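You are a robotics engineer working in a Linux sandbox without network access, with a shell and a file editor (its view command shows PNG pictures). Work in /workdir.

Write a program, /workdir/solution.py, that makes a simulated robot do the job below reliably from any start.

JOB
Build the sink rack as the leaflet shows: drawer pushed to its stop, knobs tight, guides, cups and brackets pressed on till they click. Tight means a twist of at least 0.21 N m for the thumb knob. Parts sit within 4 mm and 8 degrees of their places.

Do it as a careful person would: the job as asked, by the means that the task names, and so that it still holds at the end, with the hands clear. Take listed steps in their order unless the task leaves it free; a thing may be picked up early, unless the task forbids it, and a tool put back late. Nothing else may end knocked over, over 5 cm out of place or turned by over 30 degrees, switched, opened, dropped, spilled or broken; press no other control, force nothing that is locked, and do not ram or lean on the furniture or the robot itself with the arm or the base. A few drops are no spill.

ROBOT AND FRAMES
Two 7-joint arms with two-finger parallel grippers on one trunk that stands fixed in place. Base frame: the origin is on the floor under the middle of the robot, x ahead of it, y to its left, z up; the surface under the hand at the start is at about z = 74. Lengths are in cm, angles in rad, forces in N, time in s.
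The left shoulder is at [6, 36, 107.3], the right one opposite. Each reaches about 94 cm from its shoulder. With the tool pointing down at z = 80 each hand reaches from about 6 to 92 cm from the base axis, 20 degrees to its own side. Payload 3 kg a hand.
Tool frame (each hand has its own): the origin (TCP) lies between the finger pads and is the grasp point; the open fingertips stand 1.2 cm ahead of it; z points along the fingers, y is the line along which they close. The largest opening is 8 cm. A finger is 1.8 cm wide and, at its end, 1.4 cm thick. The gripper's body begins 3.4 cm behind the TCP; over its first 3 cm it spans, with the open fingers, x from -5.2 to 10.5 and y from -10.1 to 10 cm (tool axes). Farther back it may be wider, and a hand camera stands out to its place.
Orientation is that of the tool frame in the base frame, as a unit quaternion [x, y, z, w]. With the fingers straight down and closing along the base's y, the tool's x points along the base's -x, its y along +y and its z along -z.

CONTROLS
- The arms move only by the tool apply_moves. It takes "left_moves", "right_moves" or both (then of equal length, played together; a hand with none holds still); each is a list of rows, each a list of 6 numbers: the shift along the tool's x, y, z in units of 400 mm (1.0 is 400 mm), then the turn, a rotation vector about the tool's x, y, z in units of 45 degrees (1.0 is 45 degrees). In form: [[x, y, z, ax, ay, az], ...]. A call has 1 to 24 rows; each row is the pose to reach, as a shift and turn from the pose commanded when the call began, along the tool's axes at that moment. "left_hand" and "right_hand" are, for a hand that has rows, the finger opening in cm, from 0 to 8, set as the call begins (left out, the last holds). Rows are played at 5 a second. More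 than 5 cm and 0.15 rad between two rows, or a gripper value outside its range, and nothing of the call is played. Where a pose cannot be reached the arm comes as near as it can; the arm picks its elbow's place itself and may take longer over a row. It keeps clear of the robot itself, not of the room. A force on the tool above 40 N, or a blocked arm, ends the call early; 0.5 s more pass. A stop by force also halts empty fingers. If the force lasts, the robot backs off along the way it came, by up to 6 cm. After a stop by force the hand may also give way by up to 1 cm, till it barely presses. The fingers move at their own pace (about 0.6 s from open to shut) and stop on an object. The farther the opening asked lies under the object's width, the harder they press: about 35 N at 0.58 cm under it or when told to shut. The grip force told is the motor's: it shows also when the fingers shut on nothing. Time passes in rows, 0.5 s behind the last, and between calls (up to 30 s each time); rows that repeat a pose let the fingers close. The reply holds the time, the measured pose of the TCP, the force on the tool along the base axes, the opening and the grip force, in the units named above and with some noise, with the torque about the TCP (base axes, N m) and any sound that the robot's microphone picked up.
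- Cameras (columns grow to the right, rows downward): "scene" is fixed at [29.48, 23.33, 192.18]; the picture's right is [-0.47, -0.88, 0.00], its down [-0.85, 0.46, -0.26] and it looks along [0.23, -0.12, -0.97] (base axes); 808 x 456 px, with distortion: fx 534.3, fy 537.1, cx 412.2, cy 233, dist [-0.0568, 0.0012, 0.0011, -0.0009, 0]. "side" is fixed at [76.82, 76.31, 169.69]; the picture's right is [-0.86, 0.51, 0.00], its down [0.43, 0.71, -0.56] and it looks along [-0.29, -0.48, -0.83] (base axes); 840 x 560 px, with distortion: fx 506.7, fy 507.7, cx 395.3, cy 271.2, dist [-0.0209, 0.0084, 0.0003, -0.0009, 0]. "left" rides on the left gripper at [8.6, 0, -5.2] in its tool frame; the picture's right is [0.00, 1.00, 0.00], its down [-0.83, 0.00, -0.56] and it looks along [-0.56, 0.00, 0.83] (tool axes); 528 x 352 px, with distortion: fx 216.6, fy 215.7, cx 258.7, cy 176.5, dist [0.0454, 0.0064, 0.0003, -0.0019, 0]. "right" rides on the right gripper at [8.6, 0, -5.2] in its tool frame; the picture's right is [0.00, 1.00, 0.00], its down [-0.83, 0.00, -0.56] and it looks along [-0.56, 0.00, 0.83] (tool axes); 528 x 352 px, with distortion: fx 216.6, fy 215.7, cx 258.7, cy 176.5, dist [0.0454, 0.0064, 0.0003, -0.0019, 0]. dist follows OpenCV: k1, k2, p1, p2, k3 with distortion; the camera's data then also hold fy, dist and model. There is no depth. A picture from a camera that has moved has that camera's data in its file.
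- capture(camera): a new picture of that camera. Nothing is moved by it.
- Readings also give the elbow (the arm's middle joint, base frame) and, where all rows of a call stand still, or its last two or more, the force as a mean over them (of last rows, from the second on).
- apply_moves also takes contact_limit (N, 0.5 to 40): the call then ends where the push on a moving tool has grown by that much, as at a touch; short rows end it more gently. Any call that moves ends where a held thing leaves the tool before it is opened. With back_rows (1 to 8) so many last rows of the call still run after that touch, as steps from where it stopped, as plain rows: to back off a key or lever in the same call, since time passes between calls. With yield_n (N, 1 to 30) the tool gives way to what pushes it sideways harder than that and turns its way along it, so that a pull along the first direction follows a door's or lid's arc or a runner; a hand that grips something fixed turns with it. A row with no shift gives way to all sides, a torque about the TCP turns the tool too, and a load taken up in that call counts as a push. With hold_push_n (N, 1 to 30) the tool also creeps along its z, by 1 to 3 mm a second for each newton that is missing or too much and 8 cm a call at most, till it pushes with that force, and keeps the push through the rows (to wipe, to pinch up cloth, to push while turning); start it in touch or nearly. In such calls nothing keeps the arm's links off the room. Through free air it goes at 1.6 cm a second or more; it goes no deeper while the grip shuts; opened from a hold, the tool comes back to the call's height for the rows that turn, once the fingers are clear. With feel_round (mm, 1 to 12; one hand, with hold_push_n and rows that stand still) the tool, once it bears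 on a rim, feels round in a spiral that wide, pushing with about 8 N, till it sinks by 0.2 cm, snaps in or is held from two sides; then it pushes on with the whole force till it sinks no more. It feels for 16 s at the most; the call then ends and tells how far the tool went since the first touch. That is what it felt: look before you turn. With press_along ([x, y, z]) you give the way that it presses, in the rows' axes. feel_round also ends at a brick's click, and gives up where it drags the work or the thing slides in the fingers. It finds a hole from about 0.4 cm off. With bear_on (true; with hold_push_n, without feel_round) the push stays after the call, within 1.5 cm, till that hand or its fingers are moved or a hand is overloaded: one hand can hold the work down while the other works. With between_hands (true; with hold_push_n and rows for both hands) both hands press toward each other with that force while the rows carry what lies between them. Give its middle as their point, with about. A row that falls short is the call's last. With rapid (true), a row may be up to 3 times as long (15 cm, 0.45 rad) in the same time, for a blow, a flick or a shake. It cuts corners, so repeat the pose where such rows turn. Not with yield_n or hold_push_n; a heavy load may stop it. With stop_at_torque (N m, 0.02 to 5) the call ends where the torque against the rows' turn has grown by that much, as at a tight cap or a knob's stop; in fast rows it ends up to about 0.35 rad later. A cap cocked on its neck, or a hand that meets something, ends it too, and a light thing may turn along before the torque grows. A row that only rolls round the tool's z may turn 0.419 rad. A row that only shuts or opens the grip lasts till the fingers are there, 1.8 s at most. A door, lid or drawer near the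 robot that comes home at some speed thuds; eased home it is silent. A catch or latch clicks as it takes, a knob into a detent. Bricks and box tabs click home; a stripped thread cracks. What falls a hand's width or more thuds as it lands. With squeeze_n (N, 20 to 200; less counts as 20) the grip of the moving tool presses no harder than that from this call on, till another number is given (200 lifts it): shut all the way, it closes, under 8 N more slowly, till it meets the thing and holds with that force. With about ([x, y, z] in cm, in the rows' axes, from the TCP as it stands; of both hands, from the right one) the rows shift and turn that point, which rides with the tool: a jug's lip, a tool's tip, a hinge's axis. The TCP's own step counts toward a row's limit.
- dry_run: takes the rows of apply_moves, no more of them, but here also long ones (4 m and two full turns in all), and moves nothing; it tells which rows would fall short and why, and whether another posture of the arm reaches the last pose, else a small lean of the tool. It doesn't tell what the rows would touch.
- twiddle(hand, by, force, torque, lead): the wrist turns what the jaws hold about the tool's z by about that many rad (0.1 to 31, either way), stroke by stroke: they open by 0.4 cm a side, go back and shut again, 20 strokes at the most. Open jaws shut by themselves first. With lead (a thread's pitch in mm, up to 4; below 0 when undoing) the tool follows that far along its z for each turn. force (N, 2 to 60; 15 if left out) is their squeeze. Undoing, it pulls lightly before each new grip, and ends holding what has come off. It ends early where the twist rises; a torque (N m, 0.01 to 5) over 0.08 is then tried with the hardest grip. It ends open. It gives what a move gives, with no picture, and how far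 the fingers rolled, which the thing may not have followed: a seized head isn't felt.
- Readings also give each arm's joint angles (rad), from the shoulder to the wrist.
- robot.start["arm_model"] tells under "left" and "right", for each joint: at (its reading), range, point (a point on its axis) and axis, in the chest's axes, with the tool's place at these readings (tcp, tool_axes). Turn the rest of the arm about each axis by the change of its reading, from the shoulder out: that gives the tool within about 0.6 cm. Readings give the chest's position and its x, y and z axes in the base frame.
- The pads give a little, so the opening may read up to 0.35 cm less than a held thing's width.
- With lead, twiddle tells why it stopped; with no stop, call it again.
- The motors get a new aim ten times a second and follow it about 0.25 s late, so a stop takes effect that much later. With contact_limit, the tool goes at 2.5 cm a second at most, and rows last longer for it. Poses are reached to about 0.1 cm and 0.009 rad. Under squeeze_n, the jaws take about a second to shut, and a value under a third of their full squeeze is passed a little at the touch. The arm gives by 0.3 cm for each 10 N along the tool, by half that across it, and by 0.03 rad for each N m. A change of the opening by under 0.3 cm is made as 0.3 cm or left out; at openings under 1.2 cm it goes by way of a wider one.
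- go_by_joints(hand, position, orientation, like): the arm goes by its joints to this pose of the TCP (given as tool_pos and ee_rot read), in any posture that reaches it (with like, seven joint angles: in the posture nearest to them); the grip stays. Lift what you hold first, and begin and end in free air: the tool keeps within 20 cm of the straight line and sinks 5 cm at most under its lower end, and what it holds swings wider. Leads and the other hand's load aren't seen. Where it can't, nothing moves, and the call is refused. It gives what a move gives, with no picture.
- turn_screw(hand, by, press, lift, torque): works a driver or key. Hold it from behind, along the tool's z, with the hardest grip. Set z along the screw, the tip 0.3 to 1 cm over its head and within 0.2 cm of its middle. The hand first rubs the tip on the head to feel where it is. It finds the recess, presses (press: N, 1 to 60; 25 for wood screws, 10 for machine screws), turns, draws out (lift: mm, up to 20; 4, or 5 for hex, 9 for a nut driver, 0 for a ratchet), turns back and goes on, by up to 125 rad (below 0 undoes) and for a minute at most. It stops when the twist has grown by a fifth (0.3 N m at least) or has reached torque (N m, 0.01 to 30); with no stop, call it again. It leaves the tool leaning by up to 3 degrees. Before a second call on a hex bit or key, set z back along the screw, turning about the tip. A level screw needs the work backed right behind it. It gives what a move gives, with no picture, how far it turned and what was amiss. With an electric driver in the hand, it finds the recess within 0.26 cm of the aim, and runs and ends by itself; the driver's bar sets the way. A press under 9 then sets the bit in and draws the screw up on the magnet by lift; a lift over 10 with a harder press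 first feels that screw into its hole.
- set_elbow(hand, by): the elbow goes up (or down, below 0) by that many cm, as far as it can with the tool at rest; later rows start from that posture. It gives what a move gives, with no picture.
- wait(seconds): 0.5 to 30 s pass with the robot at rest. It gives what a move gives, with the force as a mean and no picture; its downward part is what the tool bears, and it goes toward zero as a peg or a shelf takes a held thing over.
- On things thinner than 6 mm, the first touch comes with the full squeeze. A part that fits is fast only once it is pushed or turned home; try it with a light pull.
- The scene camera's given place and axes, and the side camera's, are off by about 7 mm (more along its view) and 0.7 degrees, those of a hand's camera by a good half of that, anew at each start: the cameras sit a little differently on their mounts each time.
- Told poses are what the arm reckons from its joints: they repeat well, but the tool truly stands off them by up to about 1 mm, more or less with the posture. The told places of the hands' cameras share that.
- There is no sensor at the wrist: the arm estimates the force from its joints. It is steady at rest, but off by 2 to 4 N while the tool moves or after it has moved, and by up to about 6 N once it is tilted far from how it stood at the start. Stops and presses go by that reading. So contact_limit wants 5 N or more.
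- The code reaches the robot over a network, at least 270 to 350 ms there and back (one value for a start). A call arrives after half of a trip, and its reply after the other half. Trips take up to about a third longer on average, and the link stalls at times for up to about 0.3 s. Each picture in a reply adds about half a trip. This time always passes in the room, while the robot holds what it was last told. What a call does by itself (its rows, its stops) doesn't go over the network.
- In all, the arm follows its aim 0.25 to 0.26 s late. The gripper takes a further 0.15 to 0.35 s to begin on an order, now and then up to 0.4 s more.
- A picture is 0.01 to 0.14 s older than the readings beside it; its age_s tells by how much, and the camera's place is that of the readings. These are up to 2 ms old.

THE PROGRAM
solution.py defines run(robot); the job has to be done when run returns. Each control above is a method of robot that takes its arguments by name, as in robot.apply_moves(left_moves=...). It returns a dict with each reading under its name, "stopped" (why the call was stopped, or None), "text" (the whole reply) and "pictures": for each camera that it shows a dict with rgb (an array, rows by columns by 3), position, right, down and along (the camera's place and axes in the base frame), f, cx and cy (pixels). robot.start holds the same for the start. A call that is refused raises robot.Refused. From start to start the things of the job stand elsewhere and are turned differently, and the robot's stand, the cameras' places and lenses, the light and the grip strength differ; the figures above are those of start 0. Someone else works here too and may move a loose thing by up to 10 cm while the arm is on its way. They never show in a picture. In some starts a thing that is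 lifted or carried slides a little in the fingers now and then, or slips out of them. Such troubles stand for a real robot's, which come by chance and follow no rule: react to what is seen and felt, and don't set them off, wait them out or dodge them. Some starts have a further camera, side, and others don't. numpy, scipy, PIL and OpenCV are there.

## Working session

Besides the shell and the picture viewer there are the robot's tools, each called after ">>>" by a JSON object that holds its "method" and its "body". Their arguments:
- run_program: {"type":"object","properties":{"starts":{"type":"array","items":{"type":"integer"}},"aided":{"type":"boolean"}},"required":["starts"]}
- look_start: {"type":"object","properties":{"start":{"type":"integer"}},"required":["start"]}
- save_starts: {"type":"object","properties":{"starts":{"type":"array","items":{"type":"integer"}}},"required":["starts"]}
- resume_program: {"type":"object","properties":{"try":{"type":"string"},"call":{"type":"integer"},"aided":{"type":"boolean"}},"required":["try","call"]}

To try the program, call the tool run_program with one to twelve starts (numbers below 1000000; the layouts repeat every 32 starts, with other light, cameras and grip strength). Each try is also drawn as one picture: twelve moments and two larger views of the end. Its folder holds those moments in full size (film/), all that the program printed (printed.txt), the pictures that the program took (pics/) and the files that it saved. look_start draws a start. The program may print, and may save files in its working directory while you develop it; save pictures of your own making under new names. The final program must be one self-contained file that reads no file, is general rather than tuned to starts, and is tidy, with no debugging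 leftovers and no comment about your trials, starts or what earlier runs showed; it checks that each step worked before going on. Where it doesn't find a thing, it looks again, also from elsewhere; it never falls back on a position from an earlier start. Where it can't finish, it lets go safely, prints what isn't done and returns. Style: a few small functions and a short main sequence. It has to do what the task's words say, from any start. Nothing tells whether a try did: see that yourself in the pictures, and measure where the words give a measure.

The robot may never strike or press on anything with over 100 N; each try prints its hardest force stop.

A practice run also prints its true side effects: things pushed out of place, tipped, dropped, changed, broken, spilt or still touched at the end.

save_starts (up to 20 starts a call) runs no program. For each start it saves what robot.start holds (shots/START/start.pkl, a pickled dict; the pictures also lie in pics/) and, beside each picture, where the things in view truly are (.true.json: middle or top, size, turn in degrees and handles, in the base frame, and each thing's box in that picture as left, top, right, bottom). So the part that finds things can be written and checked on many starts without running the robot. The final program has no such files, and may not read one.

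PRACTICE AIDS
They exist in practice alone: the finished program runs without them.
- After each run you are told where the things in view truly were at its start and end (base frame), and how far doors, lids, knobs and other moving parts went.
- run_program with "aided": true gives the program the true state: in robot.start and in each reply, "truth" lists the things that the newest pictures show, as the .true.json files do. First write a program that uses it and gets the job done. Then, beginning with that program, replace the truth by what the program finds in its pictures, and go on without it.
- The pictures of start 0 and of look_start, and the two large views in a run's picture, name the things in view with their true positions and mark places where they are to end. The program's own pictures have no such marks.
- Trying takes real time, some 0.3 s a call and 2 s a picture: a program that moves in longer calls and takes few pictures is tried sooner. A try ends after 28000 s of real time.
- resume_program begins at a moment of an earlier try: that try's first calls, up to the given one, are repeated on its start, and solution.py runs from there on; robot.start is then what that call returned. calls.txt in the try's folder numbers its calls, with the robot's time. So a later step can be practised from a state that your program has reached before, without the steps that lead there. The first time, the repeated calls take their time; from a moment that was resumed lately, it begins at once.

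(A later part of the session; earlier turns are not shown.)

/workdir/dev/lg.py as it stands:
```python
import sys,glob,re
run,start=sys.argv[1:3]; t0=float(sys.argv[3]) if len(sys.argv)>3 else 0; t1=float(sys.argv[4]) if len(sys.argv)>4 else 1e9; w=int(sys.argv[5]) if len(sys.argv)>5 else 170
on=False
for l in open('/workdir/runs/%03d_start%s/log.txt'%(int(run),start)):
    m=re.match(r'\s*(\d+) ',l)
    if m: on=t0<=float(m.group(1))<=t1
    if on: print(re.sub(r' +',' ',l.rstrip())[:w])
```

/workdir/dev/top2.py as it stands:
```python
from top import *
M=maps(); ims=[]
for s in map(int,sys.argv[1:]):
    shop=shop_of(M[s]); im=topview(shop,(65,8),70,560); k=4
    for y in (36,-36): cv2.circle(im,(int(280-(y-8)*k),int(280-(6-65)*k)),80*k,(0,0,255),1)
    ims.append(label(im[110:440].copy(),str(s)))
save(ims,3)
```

```bash
cd /workdir; awk '$2>1578 && $2<1598' runs/021_start2/calls.txt; awk '$2>765 && $2<775' runs/021_start2/calls.txt; grep -H -E "left the|thud|SLID|slid" runs/021_start*/log.txt runs/01[3-9]_start*/log.txt | cut -c1-150; cd dev; python top2.py 2 16 13 >/dev/null
```

```text
608 1578.1 s apply_moves
609 1580.0 s apply_moves
610 1581.7 s apply_moves
611 1583.0 s apply_moves
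612 1583.3 s capture
613 1587.3 s apply_moves
614 1589.8 s apply_moves
615 1593.2 s apply_moves
616 1593.7 s capture
617 1597.3 s apply_moves
618 1597.6 s capture
370 765.1 s apply_moves
371 767.4 s apply_moves
372 769.2 s apply_moves
373 771.0 s apply_moves
374 774.2 s apply_moves
375 774.5 s capture
runs/021_start2/log.txt: 771 the post has left the left hand
runs/021_start2/log.txt: 982   held left 1 2.64 [0.45 0.56] [-0.03  0.01 -0.01 -0.02  0.25  0.09] [-0.06  0.01 -0.08 -0.02  9.23  0.01] SLID
runs/021_start2/log.txt: 996   held left 2 2.64 [0.38 0.47] [-0.03 -0.   -0.01  0.01  0.69  0.22] [ 1.000e-02  3.000e-02 -1.000e-01 -1.100e-01  1.021e
runs/021_start2/log.txt:1590 the knob has left the right hand
runs/021_start2/log.txt:1593 SOUND heard: thud
runs/021_start2/log.txt:2870 the bracket has slid in the fingers
runs/021_start2/log.txt:2951 the bracket has slid in the fingers
runs/021_start24/log.txt:1662   held left 2 1.44 [0.11 0.31] [ 0.16 -0.02  0.07  0.18 -0.48  0.32] [-1.01 -0.03  0.08  0.24 10.47  0.1 ] SLID
runs/021_start26/log.txt: 576 the guide has left the right hand
runs/021_start26/log.txt: 688   held right 1 0.94 [0.25 0.42] [-0.01 -0.02  0.01  0.09  0.97 -0.13] [-0.72 -0.04 -0.79  0.21 11.96 -0.09] SLID
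runs/021_start26/log.txt: 688   held right 1 0.94 [0.24 0.38] [-0.06 -0.02 -0.09  0.09 -1.82 -0.1 ] [-1.23 -0.03 -0.14  0.16 11.38  0.25] SLID
runs/021_start26/log.txt: 692 the guide has slid in the fingers
runs/021_start26/log.txt: 796   held right 1 0.92 [0.35 0.63] [ 0.19  0.   -0.05 -0.1  -0.23  0.25] [ 0.32  0.   -0.07 -0.1  -1.21  0.06] SLID
runs/021_start28/log.txt: 625 SOUND heard: thud, thud, thud
runs/021_start31/log.txt: 581   held left 1 0.89 [0.36 0.52] [ 0.1  -0.01  0.07  0.06 -0.96 -0.2 ] [-0.18 -0.01  0.89  0.07  3.43 -0.2 ] SLID
runs/021_start31/log.txt: 581   held left 1 0.89 [0.37 0.45] [ 0.11 -0.01  0.07  0.06 -1.05 -0.22] [-0.33 -0.01  1.15 -0.01  4.58 -0.01] SLID
runs/021_start31/log.txt: 604   held left 1 0.89 [0.4  0.55] [-0.05 -0.   -0.06 -0.08  0.54  0.13] [ 0.    0.01 -0.26  0.13  3.81 -0.09] SLID
runs/021_start31/log.txt: 628   held left 1 0.91 [0.44 0.57] [-0.07 -0.01 -0.09  0.11  1.02 -0.21] [-0.25 -0.01  0.25  0.25  9.99 -0.27] SLID
runs/021_start31/log.txt: 653 the guide has left the left hand
runs/013_start2/log.txt: 338 STOP 144 stopped in row 1 (left hand): the held thing left the tool; the commanded pose is now the measured one
runs/013_start2/log.txt: 338 0 the left arm was stopped: stopped in row 1 (left hand): the held thing left the tool; the commanded pose is now the mea
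runs/014_start5/log.txt: 668   held left 1 1.56 [0.38 0.54] [ 0.1   0.01  0.22 -0.39 -2.26  0.  ] [ -0.31   0.     0.31  -0.19 -10.62  -0.1 ] SLID
runs/015_start11/log.txt: 311   held right 1 2.62 [0.11 0.19] [-0.02 -0.02 -0.01  0.07 -0.26  0.77] [ 2.75 -0.12  2.37  0.5  10.37  0.93] SLID
runs/015_start11/log.txt: 321   held right 2 2.62 [0.08 0.16] [-0.08 -0.01 -0.09  0.21 -1.36 -0.35] [-1.07  0.04  0.74 -0.09 24.27 -0.39] SLID
runs/015_start11/log.txt: 381   held right 2 2.62 [0.09 0.14] [-0.05 -0.08 -0.01 -0.61 -1.2  -2.79] [ -0.96   0.05   2.53  -1.78 -32.37  -2.31] SLID
runs/015_start11/log.txt: 405   held right 2 2.62 [0.09 0.12] [-0.   -0.04 -0.01  0.88 -2.    1.34] [ -0.96  -0.05  -1.82   1.56 -10.     0.14] SLID
runs/015_start3/log.txt: 366   held left 2 0.95 [0.41 0.56] [ 0.07 -0.01  0.06  0.54  0.2   0.01] [ 0.54 -0.   -0.1   0.65 -3.01  0.28] SLID
runs/015_start3/log.txt:1119 SOUND heard: thud
runs/015_start3/log.txt:1671 SOUND heard: thud
runs/015_start3/log.txt:1671   press 28 {} heard: thud
runs/015_start5/log.txt: 362   held right 2 1.92 [0.11 0.17] [ 0.14 -0.02 -0.08  0.71 -0.69  0.34] [-6.090e+00  5.000e-02  1.110e+00 -2.400e-01 -7.976
runs/015_start5/log.txt: 366 1 the guide has slid in the fingers
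runs/015_start5/log.txt: 403   held right 2 1.92 [0.07 0.25] [-0.08  0.01  0.02 -0.31  3.25 -0.59] [ -0.95   0.05  -3.48  -0.9  -15.35  -0.05] SLID
runs/015_start5/log.txt: 425   held right 2 1.92 [0.05 0.12] [ 0.23 -0.    0.03  0.01 -1.88  0.04] [ 0.17 -0.03  5.12 -0.94 -3.4   1.5 ] SLID
runs/018_start11/log.txt:  33 SOUND heard: thud
```

View /workdir/v/a.png

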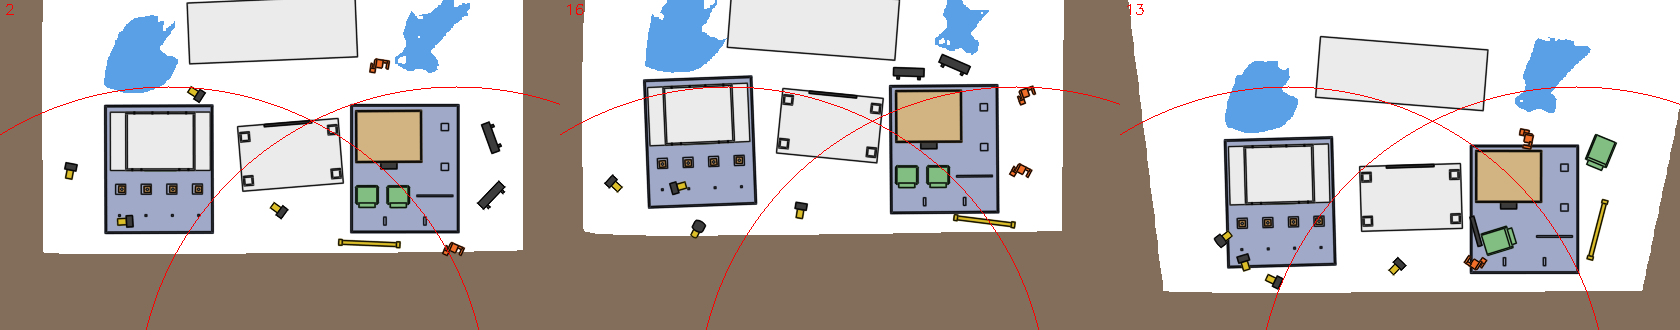

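```bash
cd /workdir; python dev/lg.py 21 26 489 824 140 | grep -v -E "shift|front|press 1|press 2"; echo; python dev/lg.py 21 31 540 874 140 | grep -v -E "shift|front|press 14|press 2"
```

```text
 489 CHECKPOINT 1 191
 497 inspect guide [ 79.8 -50.5 74.5] 2 0.86 [0.1 5.4]
 497 pick guide [ 79.8 -50.6 74.5] right [-1.1 1.1 1. ] 2 0.7 9.7 1.6 0.26 [ 0.03 -0.09 -1. ]
 511 clasp right 2 1.94 29.5 [0.8 0. 2.5] -0.1
 514 held right 1 1.94 [0.53 0.53] [-0.06 -0.03 0. -0.31 -0.22 0.05]
 514 options right inf 8.1 91
 514 meeting 51 2.5 [62. -0. 91.] [[0.22, 0.37, -0.9], [-0.45, -0.78, -0.44]]
 526 held right 2 1.94 [0.3 0.35] [ 0.05 -0.01 -0.13 -1.09 -0.12 -0.01]
 534 clasp left 1 0.94 29.4 [1.7 2.7 0.4] -0.01
 538 held left 2 0.94 [0.5 0.5] [-0.06 -0. 0.05 0.3 -0.23 -0.47]
 543 options left inf 5.1 10
 543 meeting 54 2.6 [ 65. -10. 89.] [[-0.35, -0.92, -0.19], [0.25, 0.11, -0.96]]
 552 held left 2 0.94 [0.47 0.47] [ 0.01 0.01 -0.07 0.54 -0.16 0.24]
 558 clasp right 1 0.89 28.9 [ 0.4 -1.1 2.8] 0.04
 563 held right 2 0.89 [0.49 0.44] [ 0.04 0. 0.02 0.16 -2.44 -0.24]
 567 options right 0.3 8.1 91
 576 the guide has left the right hand
 594 gather guide 0.56 [90.5 60.8 75.4]
 606 inspect guide [90.5 60.8 75.4] 2 0.11 [ 7.1 123.7]
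 614 inspect guide [90.5 60.8 75.4] 2 0.15 [ 13.6 136.5]
 614 gather guide 0.58 [53.1 38.8 75.2]
 629 inspect guide [53.1 38.8 75.2] 2 0.36 [ 10.6 102.9]
 640 inspect guide [53.1 38.8 75.2] 2 0.28 [ 11.5 112.1]
 640 gather guide 0.61 [ 71.8 -11.2 76.7]
 655 inspect guide [ 71.8 -11.2 76.7] 2 0.68 [0.1 2.5]
 664 inspect guide [ 71.8 -11.1 76.7] 2 0.66 [0.3 7.2]
 664 pick guide [ 71.8 -11.3 76.8] right [0. 0. 2.3] 1 0.7 2.1 1.0 0.45 [ 0. 0. -1.]
 678 clasp right 1 0.94 29.0 [ 0.4 -1.7 2.8] 0.06
 681 held right 1 0.94 [0.22 0.3 ] [-0. -0. 0.02 -0.05 1.23 -0.6 ]
 681 options right 0.0 8.1 90
 688 rack 0.34 0.6 [-0.13 -0.02 0.1 0.06 0.07 0.46]
 688 held right 1 0.94 [0.25 0.42] [-0.01 -0.02 0.01 0.09 0.97 -0.13] [-0.72 -0.04 -0.79 0.21 11.96 -0.09] SLID
 688 held right 1 0.94 [0.24 0.38] [-0.06 -0.02 -0.09 0.09 -1.82 -0.1 ] [-1.23 -0.03 -0.14 0.16 11.38 0.25] SLID
 692 the guide has slid in the fingers
 692 options right inf 8.0 90
 692 meeting 51 3.0 [58. -9. 86.] [[-0.06, 0.67, -0.74], [-0.39, -0.81, -0.43]]
 703 held right 2 0.94 [0.2 0.18] [ 0.02 0.01 -0. -0.15 2.03 -0.36]
 710 clasp left 1 0.92 28.7 [0.7 2.7 1.2] -0.05
 715 held left 2 0.92 [0.23 0.16] [-0.09 0.01 -0.06 -0.22 0.67 -0.62]
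 719 options left inf 5.0 11
 719 meeting 56 2.5 [58. -1. 92.] [[-0.16, -0.44, -0.89], [-0.39, 0.86, -0.34]]
 727 held left 2 0.92 [0.33 0.3 ] [-0.03 0.02 0.01 -0.08 0.3 -1.22]
 734 clasp right 1 0.93 29.2 [-1.7 -1.5 2.7] 0.05
 739 held right 2 0.92 [0.32 0.28] [ 0.09 0. 0.02 -0.44 4.35 -0.2 ]
 743 options right 0.0 8.0 90
 747 rack 0.28 0.57 [-0.01 0. -0.02 0.03 0.03 0.02]
 747 held right 1 0.92 [0.34 0.38] [ 0.04 -0.01 0. -0.21 0.34 0.05]
 750 rack 0.34 0.52 [-0.01 0. 0.03 0.17 0.14 -0.01]
 755 touch [0.63 0.22] [ 0.4 -1.7 2.1] ose now lies on the row's line, as far along as the tool got
 755 height [-0.02 -0.02 0.43]
 765 height [0.14 0.04 0.38]
 769 rack 0.34 0.58 [ 0.02 -0. 0. 0.01 0.03 0.03]
 769 held right 1 0.92 [0.3 0.36] [ 0.16 -0.02 -0. 0.04 0.38 -0.46]
 777 rack 0.37 0.5 [-0.01 -0. 0.01 0.04 0.03 -0.01]
 782 touch [0.57 0.31] [ 0. -0.7 3. ] ose now lies on the row's line, as far along as the tool got
 782 height [ 0.01 -0.02 0.37]
 792 height [0.2 0.05 0.35]
 796 rack 0.35 0.57 [-0. -0. 0. -0.04 0.01 0.02]
 796 held right 1 0.92 [0.35 0.63] [ 0.19 0. -0.05 -0.1 -0.23 0.25] [ 0.32 0. -0.07 -0.1 -1.21 0.06] SLID
 801 rack 0.37 0.5 [ 0. -0.01 0.02 -0.04 0.02 0.06]
 805 touch [0.67 0.27] [ 1.6 -0.8 1.7] ose now lies on the row's line, as far along as the tool got
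 805 height [0.14 0.06 0.45]
 812 SOUND heard: snap
 812 height [ 0.2 0.04 -0.46]
 822 rack 0.4 0.37 [ 0.02 -0.02 -0.16 -0.11 -0.12 -0.38]
 822 check guide 0.98 4 [-0.04 0.04 -0.15 -0.37 0.72 0.13] 0.16 0.8
 824 CHECKPOINT 2 358

 542 held right 2 0.97 [0.49 0.44] [ 0.01 0. 0.05 0.06 -0.33 0.21]
 546 options right inf 5.0 11
 546 meeting 55 2.7 [64. 19. 85.] [[-0.32, 0.83, -0.47], [-0.21, -0.54, -0.81]]
 556 held right 2 0.97 [0.3 0.32] [-0.1 -0. -0.02 -0.05 -0.58 -0.1 ]
 563 clasp left 1 0.91 29.5 [-0.7 0.5 1.8] 0.03
 568 held left 2 0.91 [0.34 0.34] [ 0.03 -0.03 -0.01 0.04 0.76 0.34]
 572 options left 0.0 8.0 90
 581 rack 0.51 0.63 [-0.1 0.08 -0.01 -0.02 -0.03 0.12]
 581 held left 1 0.89 [0.36 0.52] [ 0.1 -0.01 0.07 0.06 -0.96 -0.2 ] [-0.18 -0.01 0.89 0.07 3.43 -0.2 ] SLID
 581 held left 1 0.89 [0.37 0.45] [ 0.11 -0.01 0.07 0.06 -1.05 -0.22] [-0.33 -0.01 1.15 -0.01 4.58 -0.01] SLID
 585 rack 0.43 0.55 [ 0. -0.04 -0.02 0.04 0.01 0.03]
 590 touch [0.38 0.13] [-1.7 0.5 0.7] ose now lies on the row's line, as far along as the tool got
 590 height [ 0.11 -0.05 0.15]
 600 height [ 0.22 -0.24 -0.02]
 604 rack 0.59 0.58 [ 0.01 0. 0.01 -0.05 0.01 0.03]
 604 held left 1 0.89 [0.4 0.55] [-0.05 -0. -0.06 -0.08 0.54 0.13] [ 0. 0.01 -0.26 0.13 3.81 -0.09] SLID
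 609 rack 0.52 0.53 [ 0. -0.01 0. 0.01 -0.01 0.01]
 614 touch [0.64 0.39] [0. 0.8 3.2] ose now lies on the row's line, as far along as the tool got
 614 height [ 0.04 -0.02 0.43]
 624 height [ 0.19 -0.21 0.18]
 628 rack 0.55 0.66 [ 0.02 0. -0.04 -0. -0.01 0.02]
 628 held left 1 0.91 [0.44 0.57] [-0.07 -0.01 -0.09 0.11 1.02 -0.21] [-0.25 -0.01 0.25 0.25 9.99 -0.27] SLID
 632 rack 0.46 0.59 [-0. -0. 0.01 0.02 -0.01 -0.03]
 637 height [-0.04 -0.01 -0.11]
 647 height [-0.05 -0.12 -0.33]
 649 put down guide [75.6 -1.4 74.8]
 653 the guide has left the left hand
 681 gather guide 0.64 [ 38.3 -36.7 75.5]
 696 inspect guide [ 38.3 -36.7 75.5] 2 0.34 [ 12.3 104.7]
 703 inspect guide [ 38.3 -36.7 75.5] 2 0.16 [ 5.6 173.6]
 703 gather guide 1.09 [64.5 -5. 75.8]
 717 inspect guide [64.5 -5. 75.8] 2 0.86 [0. 5.1]
 723 inspect guide [64.5 -5. 75.8] 2 0.83 [0. 0.2]
 723 pick guide [64.5 -5. 75.8] left [-1.1 1.1 1. ] 2 0.7 9.0 0.8 0.31 [ 0.01 -0.08 -1. ]
 742 clasp left 2 1.94 28.8 [ 0.7 -0.4 2.5] 0.01
 745 held left 1 1.94 [0.55 0.56] [-0.08 -0.03 -0.01 -0.36 -0.41 0.14]
 745 options left inf 8.2 91
 745 meeting 48 3.3 [64. 27. 93.] [[-0.4, -0.7, -0.59], [0.25, 0.54, -0.81]]
 765 held left 2 1.92 [0.47 0.32] [ 0. -0.02 -0.07 -0.42 0.05 -0. ]
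 772 clasp right 1 0.93 29.1 [-0.5 -1.5 1.4] 0.02
 776 held right 2 0.93 [0.51 0.51] [-0.07 0. 0.08 -0.51 -0.22 -0.35]
 780 options right inf 5.2 10
 780 meeting 59 3.1 [60. 0. 84.] [[-0.13, 0.91, -0.4], [-0.31, -0.43, -0.85]]
 800 held right 2 0.93 [0.45 0.27] [-0. -0. 0.1 0.63 -0.45 -0. ]
 807 clasp left 1 0.91 29.2 [0.9 0.3 1.5] -0.02
 812 held left 2 0.91 [0.41 0.31] [ 0.05 -0.06 -0.26 0.5 -0.33 1. ]
 816 options left 1.1 8.2 91
 824 rack 0.53 0.66 [ 0.04 0.19 0.04 -0.02 0.01 0.37]
 824 held left 1 0.91 [0.57 0.46] [ 0.02 0.02 -0.04 0.02 0.47 -0.5 ]
 827 rack 0.47 0.57 [-0.02 -0.03 -0.01 -0.04 0. 0.04]
 832 touch [1.14 0.33] [-0.3 -0.2 1.2] ose now lies on the row's line, as far along as the tool got
 832 height [ 0.04 -0.05 0.93]
 844 STOP 366 stopped in row 4 (left hand): it sank and bears again, or is held from two sides; the commanded pose is now the measured one
 844 press 10 {'feel_round': 4} the left tool went since the first touch: [-0.66, 0.44, -0.49] | stopped in row 4 (left hand): it sank and b
 848 rack 0.48 0.64 [-0.09 -0.13 -0. -0.01 -0.02 -0.68]
 848 held left 1 0.91 [0.58 0.42] [-0. 0.03 -0.03 -0.09 1.14 -0.51]
 852 rack 0.46 0.59 [ 0.01 -0.02 0. -0. 0.01 -0.02]
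 857 touch [1.12 0.2 ] [-0.4 -0.9 0.9] ose now lies on the row's line, as far along as the tool got
 857 height [0.06 0. 0.91]
 862 SOUND heard: snap
 862 STOP 377 stopped in row 4 (left hand): it sank and bears again, or is held from two sides; the commanded pose is now the measured one
 862 press 10 {'feel_round': 4} the left tool went since the first touch: [-0.2, 0.12, -0.91] | heard: snap | stopped in row 4 (left hand): 
 862 height [ 0. 0. -0.03]
 872 rack 0.4 0.5 [-0.07 -0.05 0.01 -0.03 -0.14 -0.31]
 872 check guide 0.89 2 [ 0.01 -0.01 -0.08 -0.1 -0.99 0.69] 0.08 1.2
 874 CHECKPOINT 2 385
```

```bash
cd /workdir; wc -l src/*.py; nproc; free -g
```

```text
   202 src/a_geom.py
   312 src/b_models.py
   291 src/c_motion.py
   435 src/d_vision.py
   128 src/e_look.py
   163 src/f_stock.py
   411 src/g_hold.py
   279 src/h_fit.py
  2221 total
2
               total        used        free      shared  buff/cache   available
Mem:               3           0           3           0           0           3
Swap:              0           0           0
```

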